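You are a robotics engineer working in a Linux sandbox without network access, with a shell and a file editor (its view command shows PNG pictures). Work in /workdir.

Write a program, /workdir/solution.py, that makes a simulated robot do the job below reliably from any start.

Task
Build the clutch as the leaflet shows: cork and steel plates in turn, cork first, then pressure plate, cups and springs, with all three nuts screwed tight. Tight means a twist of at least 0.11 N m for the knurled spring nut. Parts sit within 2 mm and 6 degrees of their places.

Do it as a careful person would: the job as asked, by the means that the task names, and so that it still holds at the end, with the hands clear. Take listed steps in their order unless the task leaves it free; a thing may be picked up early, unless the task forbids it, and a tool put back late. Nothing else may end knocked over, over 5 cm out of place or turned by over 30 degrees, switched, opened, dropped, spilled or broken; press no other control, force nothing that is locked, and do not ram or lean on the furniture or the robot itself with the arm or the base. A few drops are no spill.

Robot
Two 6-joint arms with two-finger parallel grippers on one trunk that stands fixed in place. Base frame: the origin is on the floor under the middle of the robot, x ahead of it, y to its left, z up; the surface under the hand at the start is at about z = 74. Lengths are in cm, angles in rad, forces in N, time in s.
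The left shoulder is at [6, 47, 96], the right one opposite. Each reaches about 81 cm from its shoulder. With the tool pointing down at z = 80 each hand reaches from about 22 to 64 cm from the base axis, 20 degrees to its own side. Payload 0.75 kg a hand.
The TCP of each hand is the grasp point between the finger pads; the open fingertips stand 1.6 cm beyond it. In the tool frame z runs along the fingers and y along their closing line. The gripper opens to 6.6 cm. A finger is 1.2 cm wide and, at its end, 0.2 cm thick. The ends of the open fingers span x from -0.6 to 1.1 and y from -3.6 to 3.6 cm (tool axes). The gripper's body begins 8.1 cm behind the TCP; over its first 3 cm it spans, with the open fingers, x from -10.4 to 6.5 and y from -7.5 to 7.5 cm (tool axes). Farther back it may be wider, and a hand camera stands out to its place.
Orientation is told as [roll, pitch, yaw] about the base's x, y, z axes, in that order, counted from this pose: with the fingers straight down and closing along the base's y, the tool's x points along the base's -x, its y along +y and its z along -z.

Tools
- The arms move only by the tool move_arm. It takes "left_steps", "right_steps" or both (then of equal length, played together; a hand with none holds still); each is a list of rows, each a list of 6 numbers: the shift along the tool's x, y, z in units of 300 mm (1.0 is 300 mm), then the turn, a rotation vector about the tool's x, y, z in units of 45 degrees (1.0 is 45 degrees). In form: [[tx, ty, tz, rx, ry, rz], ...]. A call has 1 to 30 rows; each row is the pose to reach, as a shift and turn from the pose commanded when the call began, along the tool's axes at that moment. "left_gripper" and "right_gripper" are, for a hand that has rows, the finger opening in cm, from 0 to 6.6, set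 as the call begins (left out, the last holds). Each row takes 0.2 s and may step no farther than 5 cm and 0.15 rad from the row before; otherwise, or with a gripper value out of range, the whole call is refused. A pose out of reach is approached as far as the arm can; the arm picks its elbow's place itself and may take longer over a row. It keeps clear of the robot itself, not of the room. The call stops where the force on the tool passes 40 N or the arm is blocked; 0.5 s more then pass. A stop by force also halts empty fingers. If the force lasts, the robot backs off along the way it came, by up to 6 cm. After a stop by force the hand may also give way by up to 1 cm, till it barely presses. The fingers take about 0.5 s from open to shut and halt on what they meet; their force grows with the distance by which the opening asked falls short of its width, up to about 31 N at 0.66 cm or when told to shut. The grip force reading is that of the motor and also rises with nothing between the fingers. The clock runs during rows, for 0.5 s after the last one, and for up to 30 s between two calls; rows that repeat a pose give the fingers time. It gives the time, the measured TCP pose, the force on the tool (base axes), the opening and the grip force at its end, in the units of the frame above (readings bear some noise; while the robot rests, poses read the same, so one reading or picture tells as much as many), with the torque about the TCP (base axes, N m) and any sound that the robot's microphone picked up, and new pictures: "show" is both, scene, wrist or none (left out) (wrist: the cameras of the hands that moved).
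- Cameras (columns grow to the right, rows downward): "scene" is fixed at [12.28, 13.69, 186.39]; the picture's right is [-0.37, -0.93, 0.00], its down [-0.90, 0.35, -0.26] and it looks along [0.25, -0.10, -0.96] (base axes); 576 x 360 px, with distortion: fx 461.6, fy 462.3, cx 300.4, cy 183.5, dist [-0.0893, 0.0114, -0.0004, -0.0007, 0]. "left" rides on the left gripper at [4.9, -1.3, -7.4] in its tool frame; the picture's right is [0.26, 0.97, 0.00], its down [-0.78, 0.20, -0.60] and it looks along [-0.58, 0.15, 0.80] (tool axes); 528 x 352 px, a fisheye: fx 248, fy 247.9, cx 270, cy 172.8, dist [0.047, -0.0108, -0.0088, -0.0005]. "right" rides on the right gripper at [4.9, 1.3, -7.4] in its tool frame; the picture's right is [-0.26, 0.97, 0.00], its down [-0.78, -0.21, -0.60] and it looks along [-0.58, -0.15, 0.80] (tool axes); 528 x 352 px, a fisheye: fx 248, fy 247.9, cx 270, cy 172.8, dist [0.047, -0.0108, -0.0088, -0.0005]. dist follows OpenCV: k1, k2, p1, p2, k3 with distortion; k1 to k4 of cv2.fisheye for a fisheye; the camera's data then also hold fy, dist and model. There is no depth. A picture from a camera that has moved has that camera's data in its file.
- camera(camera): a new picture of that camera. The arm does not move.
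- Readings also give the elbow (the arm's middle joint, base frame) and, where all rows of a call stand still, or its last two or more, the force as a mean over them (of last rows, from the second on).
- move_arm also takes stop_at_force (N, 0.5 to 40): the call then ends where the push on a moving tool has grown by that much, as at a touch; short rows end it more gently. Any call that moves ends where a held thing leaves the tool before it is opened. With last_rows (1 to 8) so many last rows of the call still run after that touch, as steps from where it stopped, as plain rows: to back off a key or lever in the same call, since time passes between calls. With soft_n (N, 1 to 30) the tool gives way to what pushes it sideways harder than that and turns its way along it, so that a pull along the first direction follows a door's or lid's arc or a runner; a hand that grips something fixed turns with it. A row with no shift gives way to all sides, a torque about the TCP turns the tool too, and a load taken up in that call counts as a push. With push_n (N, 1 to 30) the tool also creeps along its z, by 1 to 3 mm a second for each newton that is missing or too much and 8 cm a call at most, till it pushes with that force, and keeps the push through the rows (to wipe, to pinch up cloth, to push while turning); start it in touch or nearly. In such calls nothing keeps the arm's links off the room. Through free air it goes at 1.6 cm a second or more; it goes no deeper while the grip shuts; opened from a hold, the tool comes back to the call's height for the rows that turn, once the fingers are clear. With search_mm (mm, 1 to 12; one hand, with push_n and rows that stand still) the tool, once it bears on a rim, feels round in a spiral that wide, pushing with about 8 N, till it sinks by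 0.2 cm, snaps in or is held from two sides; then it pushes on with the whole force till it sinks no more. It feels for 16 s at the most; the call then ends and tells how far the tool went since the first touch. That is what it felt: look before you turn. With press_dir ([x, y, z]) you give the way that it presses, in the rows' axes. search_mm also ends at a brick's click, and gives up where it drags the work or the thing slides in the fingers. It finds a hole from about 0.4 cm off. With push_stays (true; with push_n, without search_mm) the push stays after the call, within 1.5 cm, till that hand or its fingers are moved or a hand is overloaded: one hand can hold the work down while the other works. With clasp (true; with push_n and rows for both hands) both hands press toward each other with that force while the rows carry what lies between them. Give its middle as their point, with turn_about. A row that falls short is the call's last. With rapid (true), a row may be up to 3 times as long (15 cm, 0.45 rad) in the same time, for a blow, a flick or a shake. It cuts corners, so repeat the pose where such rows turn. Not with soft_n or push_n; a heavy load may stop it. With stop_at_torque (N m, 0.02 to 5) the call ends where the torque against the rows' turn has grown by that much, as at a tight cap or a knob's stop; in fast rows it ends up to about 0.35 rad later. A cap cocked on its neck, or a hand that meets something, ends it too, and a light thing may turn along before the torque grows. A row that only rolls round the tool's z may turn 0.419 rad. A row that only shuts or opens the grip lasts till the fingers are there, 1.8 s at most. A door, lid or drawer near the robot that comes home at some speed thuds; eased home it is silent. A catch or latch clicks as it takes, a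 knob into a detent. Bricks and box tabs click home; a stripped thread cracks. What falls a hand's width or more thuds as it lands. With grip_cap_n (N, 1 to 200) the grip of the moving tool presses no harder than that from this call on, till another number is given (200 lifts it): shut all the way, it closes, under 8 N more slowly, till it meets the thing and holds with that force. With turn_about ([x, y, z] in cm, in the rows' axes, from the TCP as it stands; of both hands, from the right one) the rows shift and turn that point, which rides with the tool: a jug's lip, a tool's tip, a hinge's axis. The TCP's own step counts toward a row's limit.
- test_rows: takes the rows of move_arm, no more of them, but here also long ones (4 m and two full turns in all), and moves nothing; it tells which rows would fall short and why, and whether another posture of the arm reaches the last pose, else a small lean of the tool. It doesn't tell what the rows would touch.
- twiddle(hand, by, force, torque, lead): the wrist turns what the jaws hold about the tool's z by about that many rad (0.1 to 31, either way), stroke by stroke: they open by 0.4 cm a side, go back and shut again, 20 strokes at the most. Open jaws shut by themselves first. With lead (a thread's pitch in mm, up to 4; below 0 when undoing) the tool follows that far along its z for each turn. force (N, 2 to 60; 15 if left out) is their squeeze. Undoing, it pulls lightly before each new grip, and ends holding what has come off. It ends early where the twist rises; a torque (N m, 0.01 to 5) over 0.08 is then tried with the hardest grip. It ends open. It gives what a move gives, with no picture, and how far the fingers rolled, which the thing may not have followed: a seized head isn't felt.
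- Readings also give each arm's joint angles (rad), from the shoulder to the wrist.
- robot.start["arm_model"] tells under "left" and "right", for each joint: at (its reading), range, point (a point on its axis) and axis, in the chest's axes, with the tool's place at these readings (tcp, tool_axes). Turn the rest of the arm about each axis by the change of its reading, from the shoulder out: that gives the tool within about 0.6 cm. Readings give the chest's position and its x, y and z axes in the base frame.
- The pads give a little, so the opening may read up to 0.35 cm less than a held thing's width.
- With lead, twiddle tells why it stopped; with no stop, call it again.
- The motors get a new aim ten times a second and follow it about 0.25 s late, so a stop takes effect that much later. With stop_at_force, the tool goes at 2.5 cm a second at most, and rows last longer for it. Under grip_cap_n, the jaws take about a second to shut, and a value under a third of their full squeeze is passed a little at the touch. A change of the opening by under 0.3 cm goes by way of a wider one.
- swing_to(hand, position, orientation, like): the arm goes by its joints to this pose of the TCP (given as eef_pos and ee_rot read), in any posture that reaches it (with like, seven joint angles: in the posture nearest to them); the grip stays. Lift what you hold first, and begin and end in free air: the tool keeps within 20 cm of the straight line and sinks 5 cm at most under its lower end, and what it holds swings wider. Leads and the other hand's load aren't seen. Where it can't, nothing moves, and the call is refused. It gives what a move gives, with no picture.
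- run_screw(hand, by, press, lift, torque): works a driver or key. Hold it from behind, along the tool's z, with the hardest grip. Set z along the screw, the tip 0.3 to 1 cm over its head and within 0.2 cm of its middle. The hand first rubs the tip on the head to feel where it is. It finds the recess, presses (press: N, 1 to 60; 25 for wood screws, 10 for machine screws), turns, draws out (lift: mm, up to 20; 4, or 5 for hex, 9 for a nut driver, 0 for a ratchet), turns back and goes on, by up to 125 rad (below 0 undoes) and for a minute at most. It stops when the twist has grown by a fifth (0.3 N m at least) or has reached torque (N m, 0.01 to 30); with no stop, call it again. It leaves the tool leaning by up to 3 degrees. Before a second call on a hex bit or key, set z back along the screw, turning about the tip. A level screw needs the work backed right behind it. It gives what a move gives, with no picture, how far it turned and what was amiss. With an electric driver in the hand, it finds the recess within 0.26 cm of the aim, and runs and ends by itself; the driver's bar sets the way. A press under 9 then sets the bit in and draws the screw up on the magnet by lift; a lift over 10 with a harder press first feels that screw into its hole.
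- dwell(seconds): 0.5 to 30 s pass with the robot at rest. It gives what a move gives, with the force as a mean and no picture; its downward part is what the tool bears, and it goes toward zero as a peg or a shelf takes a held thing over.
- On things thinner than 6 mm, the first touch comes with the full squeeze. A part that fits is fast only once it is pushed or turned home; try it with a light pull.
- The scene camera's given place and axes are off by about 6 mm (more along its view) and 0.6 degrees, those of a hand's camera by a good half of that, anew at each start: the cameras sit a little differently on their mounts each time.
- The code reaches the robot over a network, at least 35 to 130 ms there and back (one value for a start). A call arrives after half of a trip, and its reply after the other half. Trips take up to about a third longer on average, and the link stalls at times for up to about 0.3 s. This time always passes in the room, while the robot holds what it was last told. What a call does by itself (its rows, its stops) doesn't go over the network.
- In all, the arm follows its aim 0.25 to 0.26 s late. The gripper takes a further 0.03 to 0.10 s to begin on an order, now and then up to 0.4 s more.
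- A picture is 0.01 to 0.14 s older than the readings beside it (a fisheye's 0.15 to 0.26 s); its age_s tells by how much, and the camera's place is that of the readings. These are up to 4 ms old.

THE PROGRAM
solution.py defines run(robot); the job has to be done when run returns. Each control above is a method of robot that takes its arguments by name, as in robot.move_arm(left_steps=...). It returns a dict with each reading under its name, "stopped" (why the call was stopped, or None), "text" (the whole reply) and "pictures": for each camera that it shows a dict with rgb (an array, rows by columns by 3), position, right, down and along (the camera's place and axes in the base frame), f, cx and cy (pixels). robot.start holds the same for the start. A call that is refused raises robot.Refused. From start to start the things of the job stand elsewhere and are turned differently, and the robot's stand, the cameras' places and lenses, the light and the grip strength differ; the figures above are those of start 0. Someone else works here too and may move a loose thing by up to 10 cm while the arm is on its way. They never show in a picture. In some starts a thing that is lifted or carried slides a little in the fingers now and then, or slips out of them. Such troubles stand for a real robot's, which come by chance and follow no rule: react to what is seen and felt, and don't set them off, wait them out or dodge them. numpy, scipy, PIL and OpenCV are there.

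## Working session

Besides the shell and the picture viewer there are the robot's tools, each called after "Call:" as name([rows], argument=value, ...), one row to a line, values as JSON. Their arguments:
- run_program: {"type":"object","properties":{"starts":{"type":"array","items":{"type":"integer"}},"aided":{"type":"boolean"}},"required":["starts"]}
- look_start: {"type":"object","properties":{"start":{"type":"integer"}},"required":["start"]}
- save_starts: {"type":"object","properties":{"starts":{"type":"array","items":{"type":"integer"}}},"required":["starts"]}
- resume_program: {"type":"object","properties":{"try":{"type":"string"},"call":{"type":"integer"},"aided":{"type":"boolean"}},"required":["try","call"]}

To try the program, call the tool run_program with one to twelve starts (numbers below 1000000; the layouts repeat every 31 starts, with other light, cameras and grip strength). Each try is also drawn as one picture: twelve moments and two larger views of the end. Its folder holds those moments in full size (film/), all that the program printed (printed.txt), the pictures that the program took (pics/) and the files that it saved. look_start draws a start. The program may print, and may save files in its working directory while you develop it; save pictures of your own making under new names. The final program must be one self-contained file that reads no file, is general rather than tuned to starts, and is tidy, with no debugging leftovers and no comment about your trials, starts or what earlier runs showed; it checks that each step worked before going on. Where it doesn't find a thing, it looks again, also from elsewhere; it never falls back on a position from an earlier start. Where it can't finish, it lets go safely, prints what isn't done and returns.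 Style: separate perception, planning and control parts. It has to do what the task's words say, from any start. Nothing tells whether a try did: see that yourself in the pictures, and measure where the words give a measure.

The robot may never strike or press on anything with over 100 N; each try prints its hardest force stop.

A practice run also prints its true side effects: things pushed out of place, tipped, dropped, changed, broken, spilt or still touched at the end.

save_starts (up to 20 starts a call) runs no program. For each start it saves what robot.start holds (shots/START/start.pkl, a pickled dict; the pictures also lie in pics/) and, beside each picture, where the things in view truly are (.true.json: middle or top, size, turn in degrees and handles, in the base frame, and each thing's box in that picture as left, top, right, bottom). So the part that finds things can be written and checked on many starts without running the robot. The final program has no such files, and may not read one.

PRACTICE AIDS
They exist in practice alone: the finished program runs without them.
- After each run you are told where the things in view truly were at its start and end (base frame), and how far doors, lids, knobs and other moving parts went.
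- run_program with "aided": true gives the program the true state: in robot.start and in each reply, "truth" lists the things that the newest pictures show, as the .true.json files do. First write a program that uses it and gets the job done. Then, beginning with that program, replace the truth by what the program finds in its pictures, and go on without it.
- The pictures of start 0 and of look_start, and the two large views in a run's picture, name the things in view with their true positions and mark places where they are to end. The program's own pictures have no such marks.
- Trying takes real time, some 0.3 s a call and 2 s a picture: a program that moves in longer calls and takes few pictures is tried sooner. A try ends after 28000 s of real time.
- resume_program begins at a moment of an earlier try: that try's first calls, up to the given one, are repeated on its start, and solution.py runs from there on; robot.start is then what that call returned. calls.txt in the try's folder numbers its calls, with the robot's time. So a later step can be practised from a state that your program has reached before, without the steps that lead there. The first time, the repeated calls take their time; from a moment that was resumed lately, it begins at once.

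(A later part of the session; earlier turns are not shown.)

```bash
cd /workdir; cat src/l_work.py src/m_survey.py
```

```text
# --------------------------------------------------------------------------
# Control: looking, picking up and putting down
# --------------------------------------------------------------------------

SEE = {"rest": 2, "show": "wrist"}


class Load:
    """A part in a hand, its pose in the tool's frame, and the pose from which it was taken."""

    def __init__(self, part, hold, held, origin):
        self.part, self.hold, self.held, self.origin = part, hold, held, origin
        self.shape = part.shape

    def points(self):
        return apply(self.held, self.shape.extent())

    def foot(self):
        """The middle of the part's underside, in the tool's frame."""
        return apply(self.held, self.shape.bottom * UP)

    def true_hold(self):
        return self.hold._replace(tool=inverse(self.held))


class Worker:
    """Handles the loose parts, with one arm at a time."""

    def __init__(self, robot):
        self.scene = Scene(robot.start)
        self.space = Space(self.scene)
        self.planner = Planner(self.scene, self.space)
        self.arms = {hand: Arm(robot, hand, self.scene.calibration) for hand in SIDES}
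        self.arm, self.load = self.arms["left"], None
        self.parked = set()

    def park(self, hand):
        if hand not in self.parked:
            self.arm = self.arms[hand]
            self.go(pose(DOWNWARD, (32, 50 * SIDES[hand], 100)))
            self.parked.add(hand)

    def use(self, hand):
        """Makes a hand the working one, with the other out of its way."""
        for other in set(SIDES) - {hand}:
            self.park(other)
        self.arm = self.arms[hand]
        self.parked.discard(hand)

    def go(self, tool, **options):
        arm = self.arm
        points = [HAND_BODY, finger_points(max(arm.gap, options.get("gap") or 0))[::3]]
        points += [self.load.points()] if self.load else []
        arm.travel(self.space.route(arm.hand, arm.joints, arm.joints_for(tool), np.concatenate(points)), **options)

    def rise(self, height=Planner.HOVER):
        self.arm.glide(raised(self.arm.tool(), height), 1.5, **SEE)

    def picture(self):
        return self.scene.calibration.picture(self.arm.shot())

    def look(self, target, distance, spin=0.0, slant=0.0, facing=UP, hands=SIDES):
        """Takes a picture of a point with the hand that sees it best; gives None if none does."""
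        views = []
        for hand in hands:
            cost, tool = self.space.view(hand, np.asarray(target, float), distance, spin, slant, facing)
            views.append((cost + 0.25 * (hand != self.arm.hand), hand, tool))
        _, hand, tool = min(views, key=first)
        if tool is None:
            return None
        self.use(hand)
        self.go(tool, gap=6.6, **SEE)
        return self.picture()

    def sight(self, part, reach):
        """Finds a loose part anew in the newest picture, and gives the change of its pose."""
        place = self.scene.refit(self.picture(), part, reach)
        if place is None:
            self.scene.lose(part)
            raise Setback("the %s is not where it was" % part.shape.name)
        change, part.pose = place @ inverse(part.pose), place
        return change

    def pick(self, part, move):
        self.use(move.hand)
        arm, hold = self.arm, move.hold
        tool = self.planner.attempt = move.grasp @ hold.tool
        self.go(raised(tool, Planner.HOVER), gap=max(hold.width + ROOM, 4.0), **SEE)
        tool = self.sight(part, 1.2) @ tool
        arm.glide(raised(tool, 2.0), 1.0, **SEE)
        tool = self.sight(part, 0.4) @ tool
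        arm.edge(raised(tool, 1.1), hold.pinch, gap=hold.width + ROOM + 0.3)
        arm.settle(tool, hold.pinch, 0.2)
        if self.space.finger_gaps(apply(tool, Fingertips(hold.width + ROOM).ends()), part).min() > 0.1:
            arm.alight(tool, hold.pinch, 0.17 if isinstance(part.shape, Plate) else 0.3)
        else:
            arm.alight(raised(tool, 0.6), hold.pinch, 0.2)
            arm.descend(tool, hold.pinch)
        arm.grip(0)
        note('gap', arm.gap, 'of', hold.width, arm.miss(tool, hold.pinch))
        if abs(arm.gap - hold.width + 0.12) > 0.35:
            arm.grip(max(arm.gap, hold.width) + ROOM)
            self.scene.lose(part)
            raise Setback("the fingers missed the %s" % part.shape.name)
        held = inverse(arm.tool()) @ tool @ inverse(hold.tool)
        held[1, 3] -= apply(held, apply(hold.tool, hold.pinch))[1]
        self.load = Load(part, hold, held, tool @ inverse(hold.tool))
        self.scene.parts.remove(part)
        self.lift(part)
        self.check_load(firm=False)

    def lift(self, part):
        """Raises a part that was just gripped: out from under the basket's gear first, and over the studs if need be."""
        scene, foot = self.scene, apply(part.pose, part.shape.extent())[:, 2].min()
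        overlap = scene.under_gear(part.shape, part.pose) + 0.6
        if overlap > 0:
            outward = unit((part.pose - scene.basket.pose)[:3, 3] * (1, 1, 0))
            self.arm.glide(shifted(self.arm.tool(), overlap * outward + 0.5 * UP), 0.5)
        self.rise(max(Planner.HOVER, (TABLE + Basket.stud_top + 1 - foot) * scene.is_on_basket(part)))

    def check_load(self, firm=True):
        """Finds how the part lies in the fingers now, and gives the picture."""
        load, tool, picture = self.load, self.arm.tool(), self.picture()
        if not self.arm.holds(load.hold.width):
            raise Setback("the %s slipped out" % load.shape.name)
        fit = self.scene.refit_held(picture, tool, load.shape, load.held, firm)
        note('held', in_tool(load.held, inverse(tool) @ fit.pose), '%.2f %d gap %.2f' % (fit.support, fit.count, self.arm.gap), tell(fit.pose), true_near(load.shape, fit.pose))
        load.held, load.part.pose = inverse(tool) @ fit.pose, fit.pose
        return picture

    def let_go(self):
        """Opens the fingers a little; where they halt on something, the hand rises a little and opens them wider."""
        arm, load, self.load = self.arm, self.load, None
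        shut = arm.gap
        for count in range(3):
            with suppress(Setback):
                if count:
                    arm.glide(raised(arm.tool(), 0.25))
                arm.grip(max(shut, load.hold.width) + load.shape.let_go + 0.35 * count)
            note('opened %.2f from %.2f' % (arm.gap, shut))
            if arm.gap > shut + 0.25:
                return

    def put_down(self, place):
        """Sets the held part down; `place` is its pose there."""
        arm, load = self.arm, self.load
        self.go(raised(place, Planner.HOVER) @ inverse(load.held), **SEE)
        self.check_load()
        arm.glide(raised(place, 1.2) @ inverse(load.held), 1.2)
        tool = raised(place, 0.05) @ inverse(load.held)
        arm.descend(tool, load.foot())
        note('put miss', arm.miss(tool, load.foot()))
        load.part.pose = shifted(place, -arm.miss(tool, load.foot())[:3] * (1, 1, 0))
        self.scene.parts.append(load.part)
        self.let_go()
        self.rise()
        self.sight(load.part, 0.8)

    def drag_basket(self, drag):
        """Draws the basket a little way over the table, by one of its studs."""
        self.use(drag.hand)
        arm, basket = self.arm, self.scene.basket
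        held = inverse(drag.tool) @ basket.pose
        self.go(raised(drag.tool, Planner.HOVER), gap=1.6, **SEE)
        self.sight_basket()
        tool = basket.pose @ inverse(held)
        arm.glide(raised(tool, 2.8), 1.0)
        arm.settle(tool, TIP, 0.15)
        arm.descend(tool, TIP)
        self.scene.basket_lost = True
        try:
            arm.grip(0)
            arm.haul(drag.shift)
        finally:
            basket.pose = shifted(basket.pose, -arm.miss(tool, TIP)[:3] * (1, 1, 0))
            arm.grip(1.6)

    def sight_basket(self):
        """Finds the basket anew in the newest picture."""
        if not self.scene.refit_basket(self.picture()):
            self.scene.basket_lost = True
            raise Setback("the basket is not where it was")

    def withdraw(self):
        """Takes the hand up and away from a step that failed; what it still holds is set down."""
        arm, load = self.arm, self.load
        clear = min(arm.tool()[2, 3] + Planner.HOVER, TABLE + 18)
        for _ in range(2):
            if arm.tool()[2, 3] < clear - 1.5:
                with suppress(Slip):
                    self.rise(clear - arm.tool()[2, 3])
        if load and not arm.holds(load.hold.width):
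            self.scene.lose(Thing(load.shape, arm.tool() @ load.held))
            self.load = None
        if self.load:
            place = self.planner.resting_place(arm.hand, load.true_hold(), load.part)
            self.put_down(load.origin if place is None else place)


# --------------------------------------------------------------------------
# Control: looking the table over
# --------------------------------------------------------------------------

class Surveyor:
    """Finds the things on the table."""

    # Targets ahead of the table's middle and toward the hand's own side, distances, and turns of the wrist.
    TRAY_VIEWS = [(0, 29, 36, 0.0), (-12, 38, 30, -0.7), (0, 29, 28, -1.6), (0, 29, 28, 1.6)]
    TABLE_VIEWS = [(12, 42, 28, 0.7), (15, 22, 28, 0.0), (14, 4, 28, -0.5), (0, 10, 28, 0.0),
                   (-13, 2, 28, 0.5), (-15, 20, 28, 0.0)]
    EDGE_VIEWS = [(x, y, 22, spin) for x, spin in ((-17, 0.9), (17, -0.9)) for y in (42, 28, 14, 2)[::-x // 17]]

    def __init__(self, worker):
        self.worker, self.scene, self.refuted = worker, worker.scene, []

    def views(self, hand, views, offset=(0, 0)):
        """Looks at places on the table one after the other, and yields the shots."""
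        side = SIDES[hand]
        for x, y, distance, spin in views:
            target = apply(self.scene.middle(), (x + offset[0], side * (y + offset[1]), 1))
            if self.worker.look(target, distance, side * spin, hands=[hand]):
                yield self.worker.arm.shot()

    def find_tray(self, hand):
        if self.scene.spot_tray(self.worker.arms[hand].shot()):
            return
        for x, y in itertools.product((42, 52), (0, -14, 14)):
            if self.worker.look((x, 10 + 32 * SIDES[hand] + y, TABLE), 38, hands=[hand]):
                if self.scene.spot_tray(self.worker.arm.shot()):
                    return
        raise Setback("the %s tray was not found" % hand)

    def find_basket(self):
        for offset, hand in itertools.product(((0, 0), (-8, 0), (4, 8)), SIDES):
            for _ in self.views(hand, [(0, 0, 34, 0.0)], offset):
                if self.scene.spot_basket(self.worker.picture(), self.scene.middle()[:3, 3], 18):
                    return
        raise Setback("the basket was not found")

    def find_leaflet(self):
        for x, hand in itertools.product((-12, -18), SIDES):
            tool = self.scene.middle() @ pose(pointing(0, 15 * DEG), (x, 10 * SIDES[hand], 28))
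            if np.isfinite(self.worker.space.strain(hand, tool)):
                self.worker.use(hand)
                self.worker.go(tool, **SEE)
                if self.scene.spot_leaflet(self.worker.picture()):
                    return

    def survey(self):
        """Calibrates both arms while they look the table over, and gives their shots."""
        scene, shots = self.scene, []
        for hand in SIDES:
            self.find_tray(hand)
        scene.leaflet = Thing(Leaflet(), scene.middle() @ flat_pose(15, 0, 0))
        for hand in SIDES:
            for views in (self.TRAY_VIEWS, self.TABLE_VIEWS):
                for shot in self.views(hand, views):
                    scene.calibrate(shot)
                    shots.append(shot)
                if not scene.basket:
                    self.find_basket()
                    self.find_leaflet()
        scene.calibration.solve(3)
        return shots

    def take_stock(self):
        """Finds the furniture of the job, and as many of the parts as lie in plain view."""
        scene, shots = self.scene, self.survey()
        for shape in (PressurePlate(), SteelPlate(), CorkPlate()):
            own = [shot for shot in shots if shot.hand == shape.side][:len(self.TRAY_VIEWS)]
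            self.check(shape, scene.suspect_plates(own, shape, scene.trays[shape.side].pose[:3, 3], 14), 5)
            self.check_slots(shape)
        shapes = [Cup(), Nut(), Spring()]
        for shape, suspects in zip(shapes, scene.suspect_sleeves(shots, shapes, scene.middle()[:3, 3], 54)):
            self.check(shape, suspects)

    def check(self, shape, suspects, most=8, thorough=False):
        """Takes a close look at places that seem to show a part, as long as one of its kind is missing."""
        scene, is_plate = self.scene, isinstance(shape, Plate)
        ranked = [(score * 0.5 ** self.letdowns(shape, place), place) for score, place in suspects]
        for score, place in sorted(ranked, key=first, reverse=True)[:most]:
            if scene.missing(shape) <= 0 or not scene.is_new(shape, place) or score < 0.025:
                continue
            note('suspect', shape.name, '%.2f' % score, tell(place))
            found = place
            if not (is_plate and score > 0.55):
                picture = self.look_closely(shape, place)
                found = scene.identify(picture, shape, place) if picture else None
            if found is not None and not is_plate and (thorough or lean_of(found) > 0.5):
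                found = self.review(shape, found, picture)
            if found is not None and scene.is_new(shape, found):
                scene.parts.append(Thing(shape, found))
            else:
                self.refuted.append(Thing(shape, place))

    def look_closely(self, shape, place):
        """A picture of a place, from another side after each letdown; a plate is first seen face on, then aslant."""
        count = self.letdowns(shape, place)
        slant, facing = (0.65 * (count % 3 > 0), place[:3, 2]) if isinstance(shape, Plate) else (0.45, UP)
        return self.worker.look(place[:3, 3], shape.close_look, (0, 1.4, -1.4)[count % 3], slant, facing)

    def check_slots(self, shape):
        """Takes a close look at the bare rails for a ring that did not show from afar."""
        if not isinstance(shape, PressurePlate):
            self.check(shape, [(0.2, place) for place in self.scene.bare_slots(shape)])

    def review(self, shape, place, picture):
        """The pose of a small part after two more looks at it from other sides, or None if these do not show it."""
        others = [self.worker.look(place[:3, 3], shape.close_look, spin, slant) for spin, slant in ((1.6, 0.45), (-1.6, 0.1))]
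        others = [other for other in others if other]
        places = [place] + [self.scene.identify(other, shape, place) for other in others]
        return self.scene.agreed_pose([picture] + others, shape, [place for place in places if place is not None])

    def distrust(self, part):
        """Forgets a part that may have been seen wrongly, so that its kind is searched for anew."""
        self.scene.parts.remove(part)
        self.refuted.append(part)

    def letdowns(self, shape, place):
        """How often a close look at a place did not show a kind of part."""
        return sum(apart(place, other.pose) < 1.2 for other in of_kind(self.refuted, shape))

    def check_shots(self, shots, shape, centre, reach, most):
        """Follows up what some shots seem to show of a kind of part; tells whether one more was found."""
        scene, before = self.scene, self.scene.missing(shape)
        if shots and isinstance(shape, Plate):
            self.check(shape, scene.suspect_plates(shots, shape, centre, reach), most)
        elif shots:
            suspects = scene.suspect_sleeves(shots, [shape], centre, reach)[0] + scene.suspects_on_lid(shots, shape)
            self.check(shape, suspects, most, thorough=True)
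        return scene.missing(shape) < before

    def check_leaning(self, shot, shape, centre):
        """Follows up what a shot seems to show of a plate that leans on something; tells whether one was found."""
        before = self.scene.missing(shape)
        self.check(shape, self.scene.suspect_plates([shot], shape, centre, 11, leaning=True), 2)
        return self.scene.missing(shape) < before

    def follow_lead(self, lead):
        """Looks for a part round the place where it was last seen."""
        shots, shape, centre = [], lead.shape, np.array([*lead.pose[:2, 3], TABLE + Tray.top])
        for spin, distance, slant in ((0, 26, 0.1), (1.4, 26, 0.3), (-1.4, 32, 0.3)):
            if self.scene.missing(shape) > 0 and self.worker.look(centre, distance, spin, slant):
                shots.append(self.worker.arm.shot())
                if (self.check_shots(shots, shape, centre, distance - 11, 1 + len(shots))
                        or isinstance(shape, Plate) and self.check_leaning(shots[-1], shape, centre)):
                    return True
        return False

    def follow_leads(self):
        while self.scene.leads:
            self.follow_lead(self.scene.leads.pop())

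    def search(self, shape):
        """Looks the whole table over for a kind of part, from new places each time."""
        scene, before = self.scene, self.scene.missing(shape)
        for offset, views in (((0, 0), self.EDGE_VIEWS), ((2, -3), self.TRAY_VIEWS + self.TABLE_VIEWS),
                              ((-3, 5), self.EDGE_VIEWS + self.TRAY_VIEWS)):
            if isinstance(shape, Plate):
                self.check_slots(shape)
            for hand in sorted(SIDES, key=lambda hand: hand != getattr(shape, "side", hand)):
                centre = apply(scene.middle(), (0, 24 * SIDES[hand], 0))
                if scene.missing(shape) < before or self.check_shots(list(self.views(hand, views, offset)), shape, centre, 32, 5):
                    return True
        return False
```

```bash
cd /workdir; grep -vE '^\S* *(held|opened|put miss|gap)' runs/032_start348/notes.txt | cut -c1-170 | head -90; sed -n 38,62p runs/032_start348/calls.txt | cut -c1-200
```

```text
[0] mount left [ 0.02  0.22 -0.23] 0.83
[0] mount right [ 0.12 -0.22  0.19] 0.85
[6] basket [53.24 13.82 74.16] yaw 26.8 lean 0.6 0.4579084193899466
[7] leaflet [19.   -7.64  0.24] yaw 6.3 lean 0.3 0.660690082050471
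[24] suspect pressure plate 0.74 [ 60.53 -13.62  76.43] yaw -42.9 lean 9.3
[24] suspect steel plate 0.70 [ 52.82 -23.11  76.38] yaw 3.2 lean 1.0
[24] suspect steel plate 0.69 [ 66.53 -22.96  76.23] yaw -20.1 lean 0.8
[24] suspect steel plate 0.58 [52.71 -9.31 76.39] yaw -13.7 lean 1.1
[24] suspect cork plate 0.61 [52.49 38.07 76.5 ] yaw -20.9 lean 0.5
[24] suspect cork plate 0.58 [52.39 51.94 76.36] yaw 23.9 lean 1.9
[24] suspect cork plate 0.58 [66.09 51.99 76.46] yaw -14.8 lean 0.7
[24] suspect cork plate 0.54 [66.14 38.11 76.56] yaw -8.8 lean 0.4
[26] identify cork plate [66.14 38.17 76.61] yaw -8.8 lean 0.1 0.68 288 ('TRUE', [65.3, 37.7, 76.5], -69.0, 0)
[26]    colour 1.00 merit 0.62
[26] suspect spring cup 0.25 [43.36 41.4  75.4 ] yaw 0.0 lean 0.0
[27] identify spring cup [43.28 41.3  75.01] yaw 0.0 lean 0.1 0.57 70 ('TRUE', [42.6, 40.9, 75.0], 69.0, 0)
[27]    there spring cup 0.57 0.46 0.94
[27]    stands out 0.22
[27] suspect spring cup 0.22 [67.11 10.15 75.4 ] yaw 0.0 lean 0.0
[28] identify spring cup [66.91  9.9  74.97] yaw -0.0 lean 0.1 0.65 78 ('TRUE', [66.0, 9.4, 75.0], 15.0, 0)
[28]    there spring cup 0.65 0.56 0.72
[28]    stands out 0.12
[28] suspect spring cup 0.19 [68.36 24.15 75.4 ] yaw 0.0 lean 0.0
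[29] identify spring cup [68.13 24.3  75.14] yaw -0.0 lean 0.2 0.67 72 ('TRUE', [67.3, 23.8, 75.0], -161.0, 0)
[29]    there spring cup 0.67 0.60 0.77
[29]    stands out 0.08
[29] suspect nut 0.29 [ 43.86 -13.35  75.4 ] yaw 0.0 lean 0.0
[31] identify nut [ 43.95 -13.51  74.84] yaw -0.0 lean 0.1 0.63 90 ('TRUE', [43.4, -1.1, 74.7], 92.0, 90)
[31]    there nut 0.63 0.55 0.94
[31] suspect nut 0.19 [44.11 -0.85 75.4 ] yaw 0.0 lean 0.0
[32] identify nut [44.36 -0.88 74.57] yaw -177.6 lean 89.9 0.42 98 ('TRUE', [43.4, -1.1, 74.7], 92.0, 90)
[32]    there nut 0.42 0.31 0.97
[34] identify nut [44.31 -0.77 74.62] yaw -177.4 lean 89.8 0.43 70 ('TRUE', [43.4, -1.1, 74.7], 92.0, 90)
[34]    there nut 0.43 0.35 0.97
[34] identify nut [44.32 -0.84 74.6 ] yaw 177.4 lean 89.9 0.36 98 ('TRUE', [43.4, -1.1, 74.7], 92.0, 90)
[34]    there nut 0.36 0.24 0.98
[34]    there nut 0.40 0.29 0.98
[34]    there nut 0.43 0.34 0.97
[34]    there nut 0.36 0.20 0.98
[34] suspect nut 0.07 [ 43.36 -22.85  75.4 ] yaw 0.0 lean 0.0
[35] identify nut [ 43.22 -23.59  74.82] yaw -0.0 lean 0.1 0.65 90 ('TRUE', [43.4, -1.1, 74.7], 92.0, 90)
[35]    there nut 0.65 0.55 0.94
[35] suspect spring 0.27 [71.36 24.15 75.4 ] yaw 0.0 lean 0.0
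[37] identify spring [71.73 24.06 75.41] yaw -0.0 lean 0.1 0.58 100 ('TRUE', [70.7, 23.6, 75.5], -68.0, 0)
[37]    there spring 0.58 0.55 0.82
[37] suspect spring 0.19 [70.86 -7.85 75.4 ] yaw 0.0 lean 0.0
[39] identify spring [70.35 -8.31 76.86] yaw 0.0 lean 0.2 0.57 100 ('TRUE', [69.2, -8.7, 76.9], -91.0, 0)
[39]    there spring 0.57 0.36 0.94
[39] suspect spring 0.13 [59.61 25.9  75.4 ] yaw 0.0 lean 0.0
[41] identify spring [59.4  26.37 76.86] yaw 0.0 lean 0.2 0.58 100 ('TRUE', [58.5, 25.9, 76.9], 177.0, 0)
[41]    there spring 0.58 0.43 0.91
[41] STOCK []
[41] SEAT pressure plate sim 170 real 202
[41] MOVE pressure plate inf right 15 True [ 60.53 -13.62  76.43] yaw -42.9 lean 9.3
[41] MAKE ROOM ('left', array([-2.31,  1.33,  0.  ]))
[42]   basket 0.54 331 [53.68 14.17 73.94] yaw 27.5 lean 0.1 ('TRUE', [52.8, 13.7, 78.3], 27.0, 0)
[44]     edge 0.00 [-0.11  0.02  0.09 -0.  ]
[45]     edge -2.26 [-0.01  0.03 -0.02  0.  ]
[46]     edge -0.28 [0.01 0.01 0.07 0.  ]
[47] haul 0.00 of 0.00 [0. 0. 0.] -0.010920417265764502 [-1.1, 0.5, -0.5] 0.54
[48] haul 0.90 of 1.50 [-0.67  0.64  0.04] -0.010920417265764502 [19.0, -11.3, -5.8] 0.54
[49] haul 2.34 of 3.00 [-1.78  1.61  0.05] -0.010920417265764502 [18.2, -9.9, -6.4] 0.54
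[50] haul 2.55 of 3.32 [-1.92  1.77  0.05] -0.010920417265764502 [18.9, -10.0, -5.9] 0.54
[54] basket [51.97 15.55 74.13] yaw 35.0 lean 0.2 0.4469029880643248
[54] MOVE pressure plate inf right 15 True [ 60.53 -13.62  76.43] yaw -42.9 lean 9.3
[54] MAKE ROOM ('left', array([ 4.22, -2.2 ,  0.  ]))
[55]   basket 0.54 401 [51.86 15.53 73.97] yaw 34.5 lean 0.5 ('TRUE', [51.1, 15.1, 78.3], 35.0, 0)
[57]     edge -2.51 [-0.04 -0.03  0.04 -0.  ]
[58]     edge -0.24 [ 0.14 -0.03  0.2   0.  ]
[59] haul 0.00 of 0.00 [0. 0. 0.] 0.017085694787142273 [-0.4, 1.1, 0.7] 0.57
[60] haul 0.35 of 1.50 [ 0.29 -0.19 -0.16] 0.017085694787142273 [-21.6, 11.7, 12.6] 0.56
[61] STOPPED stopped in row 7 (left hand): the held thing left the tool; the commanded pose is now the measured one
[64] basket [51.9  15.42 73.61] yaw 34.9 lean 0.6 0.48879454705633396
[64] SETBACK a part slipped out of the fingers
[64] MOVE pressure plate inf right 15 True [ 60.53 -13.62  76.43] yaw -42.9 lean 9.3
[64] MAKE ROOM ('left', array([ 4.29, -2.07,  0.  ]))
[65]   basket 0.55 411 [51.9  15.54 73.96] yaw 34.7 lean 0.4 ('TRUE', [51.1, 15.1, 78.3], 35.0, 0)
[67]     edge -2.32 [ 0.08  0.03  0.01 -0.  ]
[68]     edge -0.26 [-0.03 -0.05  0.03  0.  ]
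[69] haul 0.00 of 0.00 [0. 0. 0.] 0.021934419566696225 [0.5, 0.0, 0.7] 0.54
[70] haul 0.33 of 1.50 [ 0.3  -0.16 -0.14] 0.021934419566696225 [-21.5, 10.9, 11.4] 0.54
[71] STOPPED stopped in row 7 (left hand): the held thing left the tool; the commanded pose is now the measured one
[74] basket [52.08 15.57 74.16] yaw 34.7 lean 0.4 0.428418065105989
[74] SETBACK a part slipped out of the fingers
[74] MOVE pressure plate inf right 15 True [ 60.53 -13.62  76.43] yaw -42.9 lean 9.3
[74] MAKE ROOM ('left', array([ 4.1 , -2.22,  0.  ]))
[75]   basket 0.55 403 [51.94 15.57 73.93] yaw 34.4 lean 0.4 ('TRUE', [51.1, 15.1, 78.3], 35.0, 0)
[77]     edge -2.51 [0.14 0.03 0.1  0.  ]
[78]     edge -0.19 [ 0.16 -0.01  0.09 -0.  ]
[79] haul 0.00 of 0.00 [0. 0. 0.] 0.014494498927541137 [1.2, -0.4, -0.6] 0.54
38 156.4 s move_arm
39 161.0 s move_arm
40 165.8 s move_arm
41 169.5 s move_arm
42 202.2 s move_arm
43 203.4 s move_arm
44 204.2 s move_arm
45 206.0 s move_arm
46 206.9 s move_arm
47 208.1 s move_arm
48 210.1 s move_arm
49 212.1 s move_arm
50 214.1 s move_arm
51 215.3 s move_arm
52 216.5 s move_arm
53 218.3 s move_arm
54 224.0 s move_arm
55 259.4 s move_arm
56 260.6 s move_arm
57 262.7 s move_arm
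58 263.5 s move_arm
59 264.7 s move_arm
60 266.7 s move_arm
61 268.9 s move_arm
62 270.1 s move_arm
```

```bash
cd /workdir; cat src/k_arm.py
```

```text
# --------------------------------------------------------------------------
# Control: one arm
# --------------------------------------------------------------------------

class Arm:
    """Moves one hand to true poses.

    A joint follows its aim only once that lies beyond the joint's friction (PLAY) and its
    sag, so the aims are led by that much; `slack` is where each aim lies within the play.
    """

    PLAY = np.array([2.5, 5.0, 5.0, 1.5, 1.5, 4.0]) * 1e-3
    LOADED_PLAY = np.array([0.0, 0.011, 0.0, 0.0, 0.0, 0.0])
    LIGHT = np.array([0, 0, 0, 1, 1, 1])
    SAG = np.array([-0.022, -0.02, 0.0])
    ROW_SHIFT, ROW_TURN, MOST_ROWS = 4.0, 0.13, 30
    HAUL_LEAD, BLOCKING_FORCE = 0.003, 12.0

    def __init__(self, robot, hand, calibration):
        self.robot, self.hand, self.calibration = robot, hand, calibration
        self.linkage = calibration.linkage[hand]
        self.slack, self.lag = np.zeros(6), np.zeros(6)
        self.read(robot.start)

    def read(self, reply):
        self.joints = self.linkage.joints(read_tool(reply, self.hand))
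        self.gap, self.squeeze = reply[self.hand + "_finger_gap"], reply[self.hand + "_finger_force"]
        self.force, self.torque = (np.array(reply[self.hand + name]) for name in ("_contact_force", "_wrist_torque"))
        self.reply = reply

    def tool(self):
        return self.calibration.tool(self.hand, self.joints)

    def joints_for(self, tool):
        return self.calibration.joints(self.hand, tool, 0.15)

    def holds(self, width):
        """Whether something of about this width keeps the shut fingers apart."""
        return max(width - 0.8, 0.5) < self.gap < width + 0.4

    def play(self, joints):
        return self.PLAY + self.LOADED_PLAY * self.linkage.levers(joints)[0]

    def aim(self, joints, slack):
        aim = joints + slack
        aim[Calibration.SAGGING] += self.SAG * self.linkage.levers(joints)
        return aim

    def aims(self, path):
        """The poses to command for passing through joint readings, and the readings and slack at the end."""
        slack, before = self.slack * self.LIGHT, self.joints
        poses = [self.linkage.forward(self.aim(self.joints, self.slack))]
        for joints in path:
            moving = np.abs(joints - before) > 4e-4
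            slack = np.where(moving, self.play(joints) * np.sign(joints - before), slack)
            before = np.where(moving, joints, before)
            last, following = poses[-1], self.linkage.forward(self.aim(before, slack))
            step = step_between(last, following)
            count = 1 + int(max(np.linalg.norm(step[:3]) / 4.9, np.linalg.norm(step[3:]) / 0.147))
            poses += [blend(last, following, (k + 1) / count) for k in range(count)]
        return poses, before, slack

    def send(self, steps, gap=None, **options):
        """Plays steps from the commanded pose, in cm and rad along the tool's axes."""
        rows = [list(np.r_[step[:3] / 30, step[3:] / (np.pi / 4)]) for step in np.array(steps, float)]
        if gap is not None:
            options[self.hand + "_gripper"] = float(np.clip(gap, 0, 6.6))
        try:
            self.read(self.robot.move_arm(**{self.hand + "_steps": rows}, **options))
        except self.robot.Refused as refusal:
            raise Setback("a move was refused: %s" % refusal) from refusal

    def follow(self, path, gap=None, rest=0, **options):
        """Passes through joint readings, one a row, and stays at the last for `rest` more rows."""
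        poses, joints, slack = self.aims(path)
        if len(poses) - 1 + rest > self.MOST_ROWS:
            part = min(len(path) * 2 // 3, self.MOST_ROWS - 4)
            self.follow(path[:part], gap, **{**options, "show": "none"})
            return self.follow(path[part:], None, rest, **options)
        before, play = self.joints, self.play(joints)
        self.send([step_between(poses[0], aim) for aim in poses[1:] + poses[-1:] * rest], gap, **options)
        self.lag = slack + joints - self.joints
        driven = (np.abs(slack) > 0.9 * play) & (np.abs(self.joints - before) > 1.5e-3)
        self.slack = np.clip(self.lag, -play, play)
        self.slack += 0.6 * driven * (slack - self.slack)
        self.heed_stop()

    def heed_block(self):
        """Notes that the last move fell short because the hand met something."""
        self.slack = self.lag

    def heed_stop(self):
        """A stop puts the aims where the joints are; any but the asked one on torque is a setback."""
        if self.reply["stopped"]:
            self.slack = self.joints - self.aim(self.joints, 0)
            if "left the tool" in self.reply["stopped"]:
                raise Slip("a part slipped out of the fingers")
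            if "torque grew" not in self.reply["stopped"]:
                raise Setback(self.reply["stopped"])

    def roll(self, angle, pivot, stride=0.4, **options):
        """Turns the wrist alone, about a line along the fingers; this shakes the other joints to their aims."""
        count = 1 + int(abs(angle) / stride)
        self.send([np.r_[0, 0, 0, 0, 0, angle * (k + 1) / count] for k in range(count)],
                  turn_about=[float(pivot[0]), float(pivot[1]), 0.0], **options)
        self.slack = self.slack * np.exp(-(angle / 3) ** 2)
        self.slack[5] = np.sign(angle) * self.PLAY[5]
        self.heed_stop()

    def swivel(self, angle, pivot, press=0.0, **options):
        """Turns the hand slowly clockwise about the vertical through a riding point, aiming lower by `press`."""
        shares, tool = np.linspace(0, 1, 2 + int(abs(angle) / 0.07))[1:], raised(self.tool(), -press)
        self.follow([self.joints_for(swivelled(tool, pivot, share * angle)) for share in shares], **options)

    def stir(self, tool, point, shifts, radii):
        """Circles a riding point about its place by the wrist, while the arm takes that place through shifts."""
        start, path = raised(self.tool(), self.miss(tool, point)[2]), []
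        for k, (shift, radius) in enumerate(zip(shifts, radii)):
            path.append(self.nudged(self.joints_for(shifted(start, shift)), shifted(tool, shift + radius * heading(k)), point))
        self.follow(path)
        self.heed_block()

    def rows_for(self, start, end, stride):
        step = step_between(start, end)
        return 1 + int(max(np.linalg.norm(step[:3]) / stride, np.linalg.norm(step[3:]) / self.ROW_TURN))

    def glide(self, tool, stride=2.0, **options):
        """Goes straight to a pose."""
        start = self.tool()
        count = self.rows_for(start, tool, stride)
        self.follow([self.joints_for(blend(start, tool, (k + 1) / count)) for k in range(count)], **options)

    def travel(self, waypoints, **options):
        """Goes through joint readings, easing in and out."""
        corners = np.array([self.joints] + list(waypoints))
        fine = np.concatenate([np.linspace(a, b, 20, endpoint=False) for a, b in zip(corners, corners[1:])]
                              + [corners[-1:]])
        tools = [self.linkage.forward(joints) for joints in fine]
        steps = np.array([step_between(a, b) for a, b in zip(tools, tools[1:])])
        costs = np.maximum(np.linalg.norm(steps[:, :3], axis=1) / self.ROW_SHIFT,
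                           np.linalg.norm(steps[:, 3:], axis=1) / self.ROW_TURN) + 1e-9
        progress = np.r_[0, np.cumsum(costs)]
        count = int(progress[-1] + 3)
        pace = np.minimum(np.minimum(np.arange(count), np.arange(count)[::-1]) * 0.35 + 0.3, 1.0)
        marks = np.cumsum(pace) / pace.sum() * progress[-1]
        self.follow(np.array([np.interp(marks, progress, column) for column in fine.T]).T, **options)

    def miss(self, tool, point):
        """How far a point that rides with the tool is from where a pose would put it, and the turn about the vertical."""
        return self.miss_at(self.joints, tool, point)

    def miss_at(self, joints, tool, point):
        now = self.calibration.tool(self.hand, joints)
        return np.r_[apply(tool, point) - apply(now, point), turn_vector(tool[:3, :3] @ now[:3, :3].T)[2]]

    def nudged(self, joints, tool, point):
        """Joint readings with the wrist so changed that a riding point is over its place."""
        joints = joints.copy()
        for _ in range(2):
            axes, pivots = (rows[3:] for rows in self.linkage.axes(joints + self.calibration.offsets(self.hand, joints)))
            answer = np.c_[np.cross(axes, apply(tool, point) - pivots)[:, :2], axes[:, 2]].T
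            joints[3:] += np.linalg.solve(answer, self.miss_at(joints, tool, point)[[0, 1, 3]])
        return joints

    def edge(self, tool, point, stride=1.0, **options):
        """Brings a riding point to its place: the height by the arm, the rest by the wrist, which has little play."""
        rise = self.miss(tool, point)[2]
        joints = self.nudged(self.joints_for(raised(self.tool(), rise)) if abs(rise) > 0.12 else self.joints, tool, point)
        count = 1 + int(max(abs(rise) / stride, np.abs(joints - self.joints).max() / self.ROW_TURN))
        self.follow(np.linspace(self.joints, joints, count + 1)[1:], **options)
        note('    edge %.2f' % rise, self.miss(tool, point))

    def descend(self, tool, point):
        """Lowers a riding point to its place in ever shorter steps; tells whether nothing stopped it short."""
        shortfall, surplus, blocked = 0.0, np.zeros(6), False
        for _ in range(5):
            left = -self.miss(tool, point)[2]
            if left < 0.13 or blocked:
                break
            aim = raised(tool, min(0.25 * left, 0.35) * (left > 0.2))
            self.edge(aim, point, 0.4)
            shortfall += max(-self.miss(aim, point)[2], 0)
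            surplus += self.lag - self.slack
            blocked = shortfall > 0.7 or self.force[2] > self.BLOCKING_FORCE
        if blocked:
            self.slack = self.slack + surplus
        return self.miss(tool, point)[2] > -0.3

    def haul(self, shift):
        """Draws the basket along by aiming ever farther beyond it, most of all with the soft first joint; then eases off."""
        start, way, length, aimed = self.tool(), unit(shift), np.linalg.norm(shift), 0.0
        lead = np.r_[self.HAUL_LEAD * np.cross(start[:3, 3] - self.linkage.shoulder, way)[2], np.zeros(5)]
        for _ in range(8):
            done = (self.tool() - start)[:3, 3] @ way
            note('haul %.2f of %.2f' % (done, aimed), (self.tool() - start)[:3, 3], lead[0], self.reply[self.hand + '_contact_force'], self.gap)
            if done > length - 0.3 or aimed > done + 3:
                break
            marks = np.linspace(aimed, aimed + min(length - done, 1.5), 7)[1:]
            self.follow([self.joints_for(shifted(start, mark * way)) + min(mark, 1) * lead for mark in marks], rest=1)
            self.heed_block()
            aimed = marks[-1]
        self.glide(shifted(self.tool(), -0.1 * way), rest=2)

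    def alight(self, tool, point, within):
        """Comes down to a pose in free air, from above again if it sank too far."""
        for _ in range(3):
            self.descend(tool, point)
            self.settle(tool, point, 0.1, 2)
            if self.miss(tool, point)[2] < within:
                return
            self.edge(raised(tool, 0.1), point, 0.4)

    def settle(self, tool, point, within=0.07, tries=4):
        """Corrects the hand till the readings put a riding point over its place."""
        for _ in range(tries):
            miss = self.miss(tool, point)
            if np.hypot(miss[0], miss[1]) < within and abs(miss[3]) < 0.012:
                return
            self.edge(raised(tool, -miss[2]), point)

    def grip(self, gap, **options):
        self.follow([self.joints], gap, rest=2, **options)

    def shot(self):
        """The picture of the last reply."""
        return Shot(self.hand, self.joints, self.gap, self.reply["pictures"][self.hand])
```

```bash
cd /workdir; for d in runs/0{29,30,31,32}_start*; do s=${d##*start}; n=$(grep -c 'MAKE ROOM' $d/notes.txt 2>/dev/null); echo -n "$d L$((s%31)) MR=$n; "; done; echo; grep -E 'MAKE ROOM|haul|basket \[|STOPPED' runs/032_start357/notes.txt | cut -c1-150 | head -30; echo; grep -E 'MAKE ROOM|haul [1-9]|basket \[|STOPPED|SEAT' runs/032_start348/notes.txt | cut -c1-150 | sed -n 12,90p
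```

```text
runs/029_start104 L11 MR=0; runs/029_start107 L14 MR=0; runs/029_start110 L17 MR=0; runs/029_start111 L18 MR=0; runs/029_start201 L15 MR=0; runs/029_start205 L19 MR=0; runs/029_start215 L29 MR=1; runs/029_start223 L6 MR=0; runs/029_start240 L23 MR=0; runs/029_start62 L0 MR=0; runs/029_start65 L3 MR=0; runs/029_start69 L7 MR=1; runs/030_start100 L7 MR=0; runs/030_start101 L8 MR=0; runs/030_start102 L9 MR=0; runs/030_start103 L10 MR=0; runs/030_start105 L12 MR=0; runs/030_start106 L13 MR=0; runs/030_start108 L15 MR=0; runs/030_start109 L16 MR=0; runs/030_start110 L17 MR=0; runs/030_start111 L18 MR=0; runs/030_start215 L29 MR=0; runs/030_start240 L23 MR=0; runs/031_start311 L1 MR=0; runs/031_start312 L2 MR=0; runs/031_start314 L4 MR=0; runs/031_start315 L5 MR=0; runs/031_start316 L6 MR=0; runs/031_start318 L8 MR=0; runs/031_start319 L9 MR=0; runs/031_start320 L10 MR=0; runs/031_start322 L12 MR=0; runs/031_start323 L13 MR=0; runs/031_start326 L16 MR=10; runs/031_start327 L17 MR=0; runs/032_start341 L0 MR=2; runs/032_start345 L4 MR=0; runs/032_start348 L7 MR=16; runs/032_start354 L13 MR=0; runs/032_start357 L16 MR=2; runs/032_start361 L20 MR=0; runs/032_start364 L23 MR=0; runs/032_start370 L29 MR=0; 
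[6] basket [51.61 14.01 74.19] yaw -89.9 lean 0.5 0.5382127032275211
[48] STOPPED stopped in row 8 (right hand): the held thing left the tool; the commanded pose is now the measured one
[78]   in basket [ 0.19 -0.45 12.32] yaw -30.7 lean 0.4
[80]   in basket [0.06 0.08 9.52] yaw -30.0 lean 0.5
[81]   in basket [-0.03 -0.1   7.65] yaw -29.9 lean 0.9
[109]   in basket [-0.09  2.2  13.08] yaw 135.4 lean 0.7
[111]   in basket [ 0.04  2.11 10.44] yaw 134.9 lean 0.2
[114]   in basket [0.02 2.12 8.55] yaw 135.2 lean 0.7
[140]   in basket [-1.78 -1.06 13.05] yaw 59.5 lean 0.2
[142]   in basket [-1.78 -1.15 10.16] yaw 60.4 lean 0.3
[147]   in basket [-1.88 -1.12  7.83] yaw 60.3 lean 0.8
[151] MAKE ROOM None
[310]   in basket [-0.84  1.86 13.24] yaw 179.9 lean 1.0
[312]   in basket [ 0.07  2.33 10.75] yaw -179.8 lean 0.8
[319]   in basket [0.29 2.14 8.31] yaw 179.8 lean 2.9
[349]   in basket [-1.5  -0.94 13.71] yaw 29.5 lean 0.3
[351]   in basket [-1.84 -1.2  10.55] yaw 30.2 lean 1.2
[357]   in basket [-2.   -1.25  8.59] yaw 29.8 lean 4.1
[364] MAKE ROOM ('left', array([-2.31,  1.33,  0.  ]))
[369] haul 0.00 of 0.00 [0. 0. 0.] -0.026061628948679413 [0.7, -0.4, 0.8] 0.57
[370] haul 0.68 of 1.50 [-0.68  0.19  0.06] -0.026061628948679413 [18.9, -10.8, -5.0] 0.59
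[371] haul 2.13 of 3.00 [-2.08  0.66  0.1 ] -0.026061628948679413 [19.0, -11.9, -5.3] 0.58
[372] haul 2.70 of 3.53 [-2.66  0.81  0.13] -0.026061628948679413 [18.6, -12.0, -4.5] 0.58
[376] basket [49.35 13.53 74.21] yaw -98.9 lean 0.5 0.55114990786881
[413]   in basket [ 2.02 -1.12 13.71] yaw -29.8 lean 2.4
[415]   in basket [ 1.81 -1.06 10.78] yaw -30.5 lean 0.4
[418]   in basket [ 1.8  -1.19  8.77] yaw -30.2 lean 1.1
[454]   in basket [ 0.05  1.91 12.35] yaw 89.6 lean 0.5
[456]   in basket [ 0.02  2.2  10.04] yaw 90.3 lean 0.2
[463]   in basket [ 0.06  2.19 10.23] yaw 90.3 lean 1.3

[74] basket [52.08 15.57 74.16] yaw 34.7 lean 0.4 0.428418065105989
[74] MAKE ROOM ('left', array([ 4.1 , -2.22,  0.  ]))
[81] STOPPED stopped in row 7 (left hand): the held thing left the tool; the commanded pose is now the measured one
[84] basket [52.01 15.44 73.61] yaw 34.8 lean 0.8 0.49237196418680945
[84] MAKE ROOM ('left', array([ 4.18, -2.09,  0.  ]))
[91] STOPPED stopped in row 7 (left hand): the held thing left the tool; the commanded pose is now the measured one
[94] basket [51.96 15.45 73.61] yaw 34.6 lean 0.7 0.5006620005856479
[94] MAKE ROOM ('left', array([ 4.22, -2.1 ,  0.  ]))
[101] STOPPED stopped in row 7 (left hand): the held thing left the tool; the commanded pose is now the measured one
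[104] basket [52.02 15.43 73.62] yaw 34.7 lean 0.8 0.4838816787428279
[104] MAKE ROOM ('left', array([ 4.17, -2.08,  0.  ]))
[111] STOPPED stopped in row 7 (left hand): the held thing left the tool; the commanded pose is now the measured one
[114] basket [52.15 15.38 73.65] yaw 34.6 lean 0.9 0.4954201472692731
[114] MAKE ROOM ('left', array([ 4.04, -2.02,  0.  ]))
[121] STOPPED stopped in row 7 (left hand): the held thing left the tool; the commanded pose is now the measured one
[124] basket [52.15 15.56 74.07] yaw 34.5 lean 0.2 0.43313046143936107
[124] MAKE ROOM ('left', array([ 4.04, -2.21,  0.  ]))
[131] STOPPED stopped in row 7 (left hand): the held thing left the tool; the commanded pose is now the measured one
[134] basket [52.07 15.46 73.61] yaw 34.6 lean 0.7 0.49500500380076884
[134] MAKE ROOM ('left', array([ 4.12, -2.1 ,  0.  ]))
[141] STOPPED stopped in row 7 (left hand): the held thing left the tool; the commanded pose is now the measured one
[144] basket [52.07 15.44 73.61] yaw 34.6 lean 0.7 0.4884949947988755
[144] MAKE ROOM ('left', array([ 4.11, -2.09,  0.  ]))
[151] STOPPED stopped in row 7 (left hand): the held thing left the tool; the commanded pose is now the measured one
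[154] basket [52.04 15.47 73.62] yaw 34.4 lean 0.6 0.4975938709340362
[154] MAKE ROOM ('left', array([ 4.15, -2.12,  0.  ]))
[161] STOPPED stopped in row 7 (left hand): the held thing left the tool; the commanded pose is now the measured one
[164] basket [52.17 15.55 74.04] yaw 34.2 lean 0.2 0.44036206458531485
[164] SEAT spring cup sim 799 real 1264
[188]   in basket [ 0.22  2.37 12.94] yaw -74.5 lean 1.4
[190]   in basket [ 0.    1.89 10.68] yaw -75.2 lean 0.4
[194]   in basket [-0.02  2.02  8.16] yaw -75.1 lean 0.4
[198] SEAT spring cup sim 881 real 1348
[227]   in basket [-1.6  -1.43 13.27] yaw -15.1 lean 1.3
[229]   in basket [-1.9  -1.04 10.37] yaw -14.5 lean 1.0
[232]   in basket [-1.91 -1.01  8.32] yaw -15.0 lean 1.5
[237] SEAT spring cup sim 994 real 1473
[237] MAKE ROOM None
[286] MAKE ROOM None
[415] MAKE ROOM None
[483] MAKE ROOM None
```

```bash
cd /workdir; cat dev/p1.py | cut -c1-220; cat src/h_space.py
```

```text
from lib import *
from tr import truth
import time
def scene_of(s):
    S=pickle.load(open('/workdir/shots/%d/start.pkl'%s,'rb'));sc=Scene(S);T=truth(s);cal=sc.calibration
    for h in SIDES:
        assert sc.spot_tray(Shot(h,cal.linkage[h].joints(read_tool(S,h)),S[h+'_finger_gap'],S['pictures'][h]))
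    C=np.array([t['centre'] for t in T if t['name']=='cork plate']).mean(0);tl=sc.trays['left'].pose
    d=np.r_[C[:2]-tl[:2,3],0]
    for t in sc.trays.values(): t.pose=shifted(t.pose,d)
    for h in SIDES: cal.errors[h][:9]*=0
    sc.leaflet=Thing(Leaflet(),sc.middle()@flat_pose(18.5,0,0))
    for t in T:
        if 'basket' in t['name']: sc.basket=Thing(Basket(),flat_pose(*t['centre'][:2],TABLE,t['yaw']*DEG));continue
        sh=KIND[t['name']]();z=t['foot_top_z']
        if isinstance(sh,Plate): P=flat_pose(*t['centre'][:2],(z[0]+sh.thick if t['tilt']<3 else t['centre'][2]-.4),(t['yaw']+{CorkPlate:0,SteelPlate:30,PressurePlate:-30}[type(sh)])*DEG)
        elif t['tilt']>45: P=flat_pose(*t['centre'][:2],sc.support(np.array(t['centre'])),t['yaw']*DEG)@sh.rests()[2]
        else: P=flat_pose(*t['centre'])
        sc.parts.append(Thing(sh,P))

    return sc
def sim(s):
    sc=scene_of(s);pl=Planner(sc,Space(sc));out=[];t0=time.process_time()
    for seat in seats(Basket()):
        o=''
        if isinstance(seat.shape,Plate) and os.environ.get('SMALL'):
            sc.parts.remove(of_kind(sc.parts,seat.shape)[0]) if of_kind(sc.parts,seat.shape) else 0;sc.basket.shape.mounted.append(Thing(seat.shape,seat.pose));continue
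        for k in range(6):
            known=of_kind(sc.parts,seat.shape)
            if not known: break
            if isinstance(seat.shape,SteelPlate):
                for lid in of_kind(sc.parts,PressurePlate):
                    if any(lid in sc.lying_on(p) for p in known): m=pl.aside(lid);o+='A(%.1f %s)'%(m.cost,m.place[:3,3].round(0));lid.pose=m.place
            free=[p for p in known if not sc.lying_on(p)]
            if not free:
                lid=sc.lying_on(known[0])[0];m=pl.aside(lid);o+='A(%.1f)'%m.cost
                if m.hand is None: sc.parts.remove(known[0]);break
                lid.pose=m.place;continue
            plan,part=min([(pl.to_seat(p,seat),p) for p in free],key=lambda o:o[0].cost)
            if not np.isfinite(plan.cost) and o.count('D')<3:
                b=pl.in_the_way(part,seat)
                if b: m=pl.aside(b);o+='W(%s %.1f)'%(b.shape.name,m.cost);b.pose=m.place;continue
                d=pl.making_room(part)
                if d is not None:
                    h,T,d=d;sc.basket_dragged=sc.basket_dragged+d;o+='D%s%s%.0f'%(d[:2].round(1),h[0],180-lean_of(T)/DEG);sc.basket.pose=shifted(sc.basket.pose,d);continue
            if not np.isfinite(plan.cost): o+='NONE%s'%part.pose[:3,3].round(0);sc.parts.remove(part);break
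            o+='%s%s%.0f:%.1f'%('~' if is_lying(part.pose) else '',plan.move.hand[0],plan.move.hold.lean/DEG,plan.cost)
            if plan.last: sc.parts.remove(part);break
            o+='>' if plan.move.place[2,3]>76.4 or isinstance(seat.shape,Sleeve) else '_>';part.pose=plan.move.place
        sc.basket.shape.mounted.append(Thing(seat.shape,seat.pose))
        if isinstance(seat.shape,Nut):
            h=pl.nut_hand(seat);o+=' [%s %.0f/%.0f %.1f]'%(h[0],180-lean_of(pl.nut_grip(h,seat))/DEG,180-lean_of(pl.nut_grip(h,seat,.65))/DEG,pl.nut_stroke(h,seat))
        out.append(seat.shape.name.split()[0 if isinstance(seat.shape,Plate) else -1][:2]+' '+o)
    print(s,sc.basket.pose[:2,3],'cpu %.0f'%(time.process_time()-t0),' | '.join(out),flush=True)
if __name__=='__main__':
    for s in sys.argv[1:]: sim(int(s))
# --------------------------------------------------------------------------
# Planning: where a hand can be, and how it gets there
# --------------------------------------------------------------------------

def lattice(low, high, spacing):
    """Points on the faces of a box."""
    axes = [np.linspace(a, b, 2 + int((b - a) / spacing)) for a, b in zip(low, high)]
    points = np.array(list(itertools.product(*axes)))
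    return points[box_distance(points, low, high) > -1e-6]


HAND_BODY = np.concatenate([
    lattice((-2.9, -7.5, -11), (2.9, 7.5, -8), 3), lattice((-2.9, -3.4, -7.5), (2.9, 3.4, -5.2), 3),
    lattice((3.8, -2.9, -9), (6.6, 2.9, -6.2), 2.5),
    lattice((-10.5, -2.3, -15), (-5.5, 2.3, -10), 3), lattice((-3.5, -3.5, -23), (3.5, 3.5, -12), 5)])


def finger_points(gap):
    """Points on both fingers, in the tool's frame."""
    shape, points = Fingertips(gap), []
    for side, rise in itertools.product((-1, 1), (0, 0.3, 0.7, 1.1, 1.5, 2, 2.6, 3.3, 4, 5, 6.5)):
        corners = shape.corners(side, rise)
        points += list(np.linspace(corners[::2], corners[1::2], 5))
    return np.concatenate(points)


def pointing(yaw, lean=0.0, toward=0.0):
    """A tool's rotation: its camera looks along yaw, and its fingers lean off the vertical toward a heading."""
    return rot_z(toward) @ rot_y(-lean) @ rot_z(yaw - toward) @ DOWNWARD


class Space:
    """Knows which poses the arms reach and how far these keep from the things on the table."""

    LOW = np.array([-2.0, -1.2, 0.2, -1.9, 0.17, -2.8])
    HIGH = np.array([2.0, 1.412, 2.75, 1.9, 2.12, 2.8])
    STAND_CORNERS = np.array([(18.3, 79.5), (13.0, 84.5)])

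    def __init__(self, scene):
        self.scene, self.calibration = scene, scene.calibration

    def bearing(self, hand, point):
        offset = point - self.calibration.linkage[hand].shoulder
        return np.arctan2(offset[1], offset[0])

    def strain(self, hand, tool):
        """How awkward a pose is for an arm; infinite where it is out of reach."""
        joints = self.calibration.joints(hand, tool)
        room = np.minimum(joints - self.LOW, self.HIGH - joints)
        if room.min() < 0:
            return np.inf
        stretch = np.interp(joints[2], (0.2, 0.3, 0.45), (2.5, 0.9, 0))
        return np.sum(np.maximum(0.3 - room, 0)) + stretch + 0.08 * joints[3] ** 2 + 0.03 * joints[5] ** 2

    def gaps(self, points, ignore=(), enough=3.0):
        """The distance from each point to the robot's stand, the table and the things on it, as far as it matters."""
        stand = (points[:, None, ::2] - self.STAND_CORNERS).max(axis=2).min(axis=1)
        gaps = np.minimum(np.minimum(points[:, 2] - TABLE, stand), enough)
        for thing in self.scene.things():
            if thing not in ignore:
                near = np.linalg.norm(points - thing.pose[:3, 3], axis=1) < thing.shape.size + enough
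                if near.any():
                    gaps[near] = np.minimum(gaps[near], thing.shape.distance(apply(inverse(thing.pose), points[near])))
        return gaps

    def finger_gaps(self, points, part):
        """The room for the points of fingers that take a part, which may lie in the basket."""
        basket = self.scene.basket
        if not self.scene.is_on_basket(part):
            return self.gaps(points, [part], 1.0)
        return np.minimum(self.gaps(points, [part, basket], 1.0), basket.shape.close_distance(apply(inverse(basket.pose), points)))

    def clearance(self, points, ignore=()):
        return self.gaps(points, ignore).min()

    def view(self, hand, target, distance, spin, slant, facing):
        """The cost and the pose of a free hand that sees a target, at about this turn of the wrist and slant to its face."""
        bearing, points = self.bearing(hand, target), np.r_[HAND_BODY, finger_points(6.6)]
        eye, sight = self.calibration.lens(hand)[:3, 3], unit(np.array([-0.33, 0.09 * SIDES[hand], 1.0]))
        options = []
        for lean, twist, back in itertools.product(np.arange(-14, 56, 7) * DEG, np.arange(-4, 5) * 0.65, (0, 4, 8)):
            rotation = pointing(bearing + spin + twist, lean, bearing)
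            tool = pose(rotation, target - rotation @ (eye + (distance + back) * sight))
            amiss = abs(np.arccos(np.clip(-facing @ rotation @ sight, -1, 1)) - slant) + 0.3 * min(abs(twist), 1) + 0.05 * back
            options.append((self.strain(hand, tool) + amiss, tool))
        best = (np.inf, None)
        for cost, tool in sorted(options, key=first):
            if cost < best[0] and self.clearance(apply(tool, points)) > 2:
                line_of_sight = target + np.arange(3, 11)[:, None] * unit(apply(tool, eye) - target)
                cost += 0.4 * max(1.5 - self.clearance(line_of_sight), 0) + self.behind_tray(target, apply(tool, eye))
                best = min(best, (cost, tool), key=first)
        return best

    def behind_tray(self, target, eye):
        """The share of a small part on the table that a tray's edge would hide from an eye."""
        sight = (eye - target) / (eye[2] - TABLE)
        points = target + sight + np.array([[-0.6], [-0.2], [0.2], [0.6]]) * unit(sight * (1, 1, 0))
        return np.mean(self.scene.support(points) > self.scene.support(target))

    def route(self, hand, start, goal, points):
        """Joint readings that lead from one posture to another, high enough for points that ride with the tool."""
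        ends = [self.calibration.tool(hand, joints) for joints in (start, goal)]
        needed = min([2.0] + [self.clearance(apply(tool, points)) - 0.3 for tool in ends])
        best = (-np.inf, None)
        for level in (0, 84, 88, 92, 97, 103):
            corners = [self.calibration.joints(hand, raised(tool, level - tool[2, 3]), 0.35)
                       for tool in ends if level > tool[2, 3]]
            corners = [np.clip(joints, self.LOW, self.HIGH) for joints in corners] + [goal]
            least = min(self.clearance(apply(self.calibration.tool(hand, joints), points))
                        for a, b in zip([start] + corners, corners)
                        for joints in np.linspace(a, b, 3 + int(np.abs(b - a) @ [20, 20, 12, 8, 8, 4])))
            if least >= needed:
                return corners
            best = max(best, (least, corners), key=first)
        return best[1]
```

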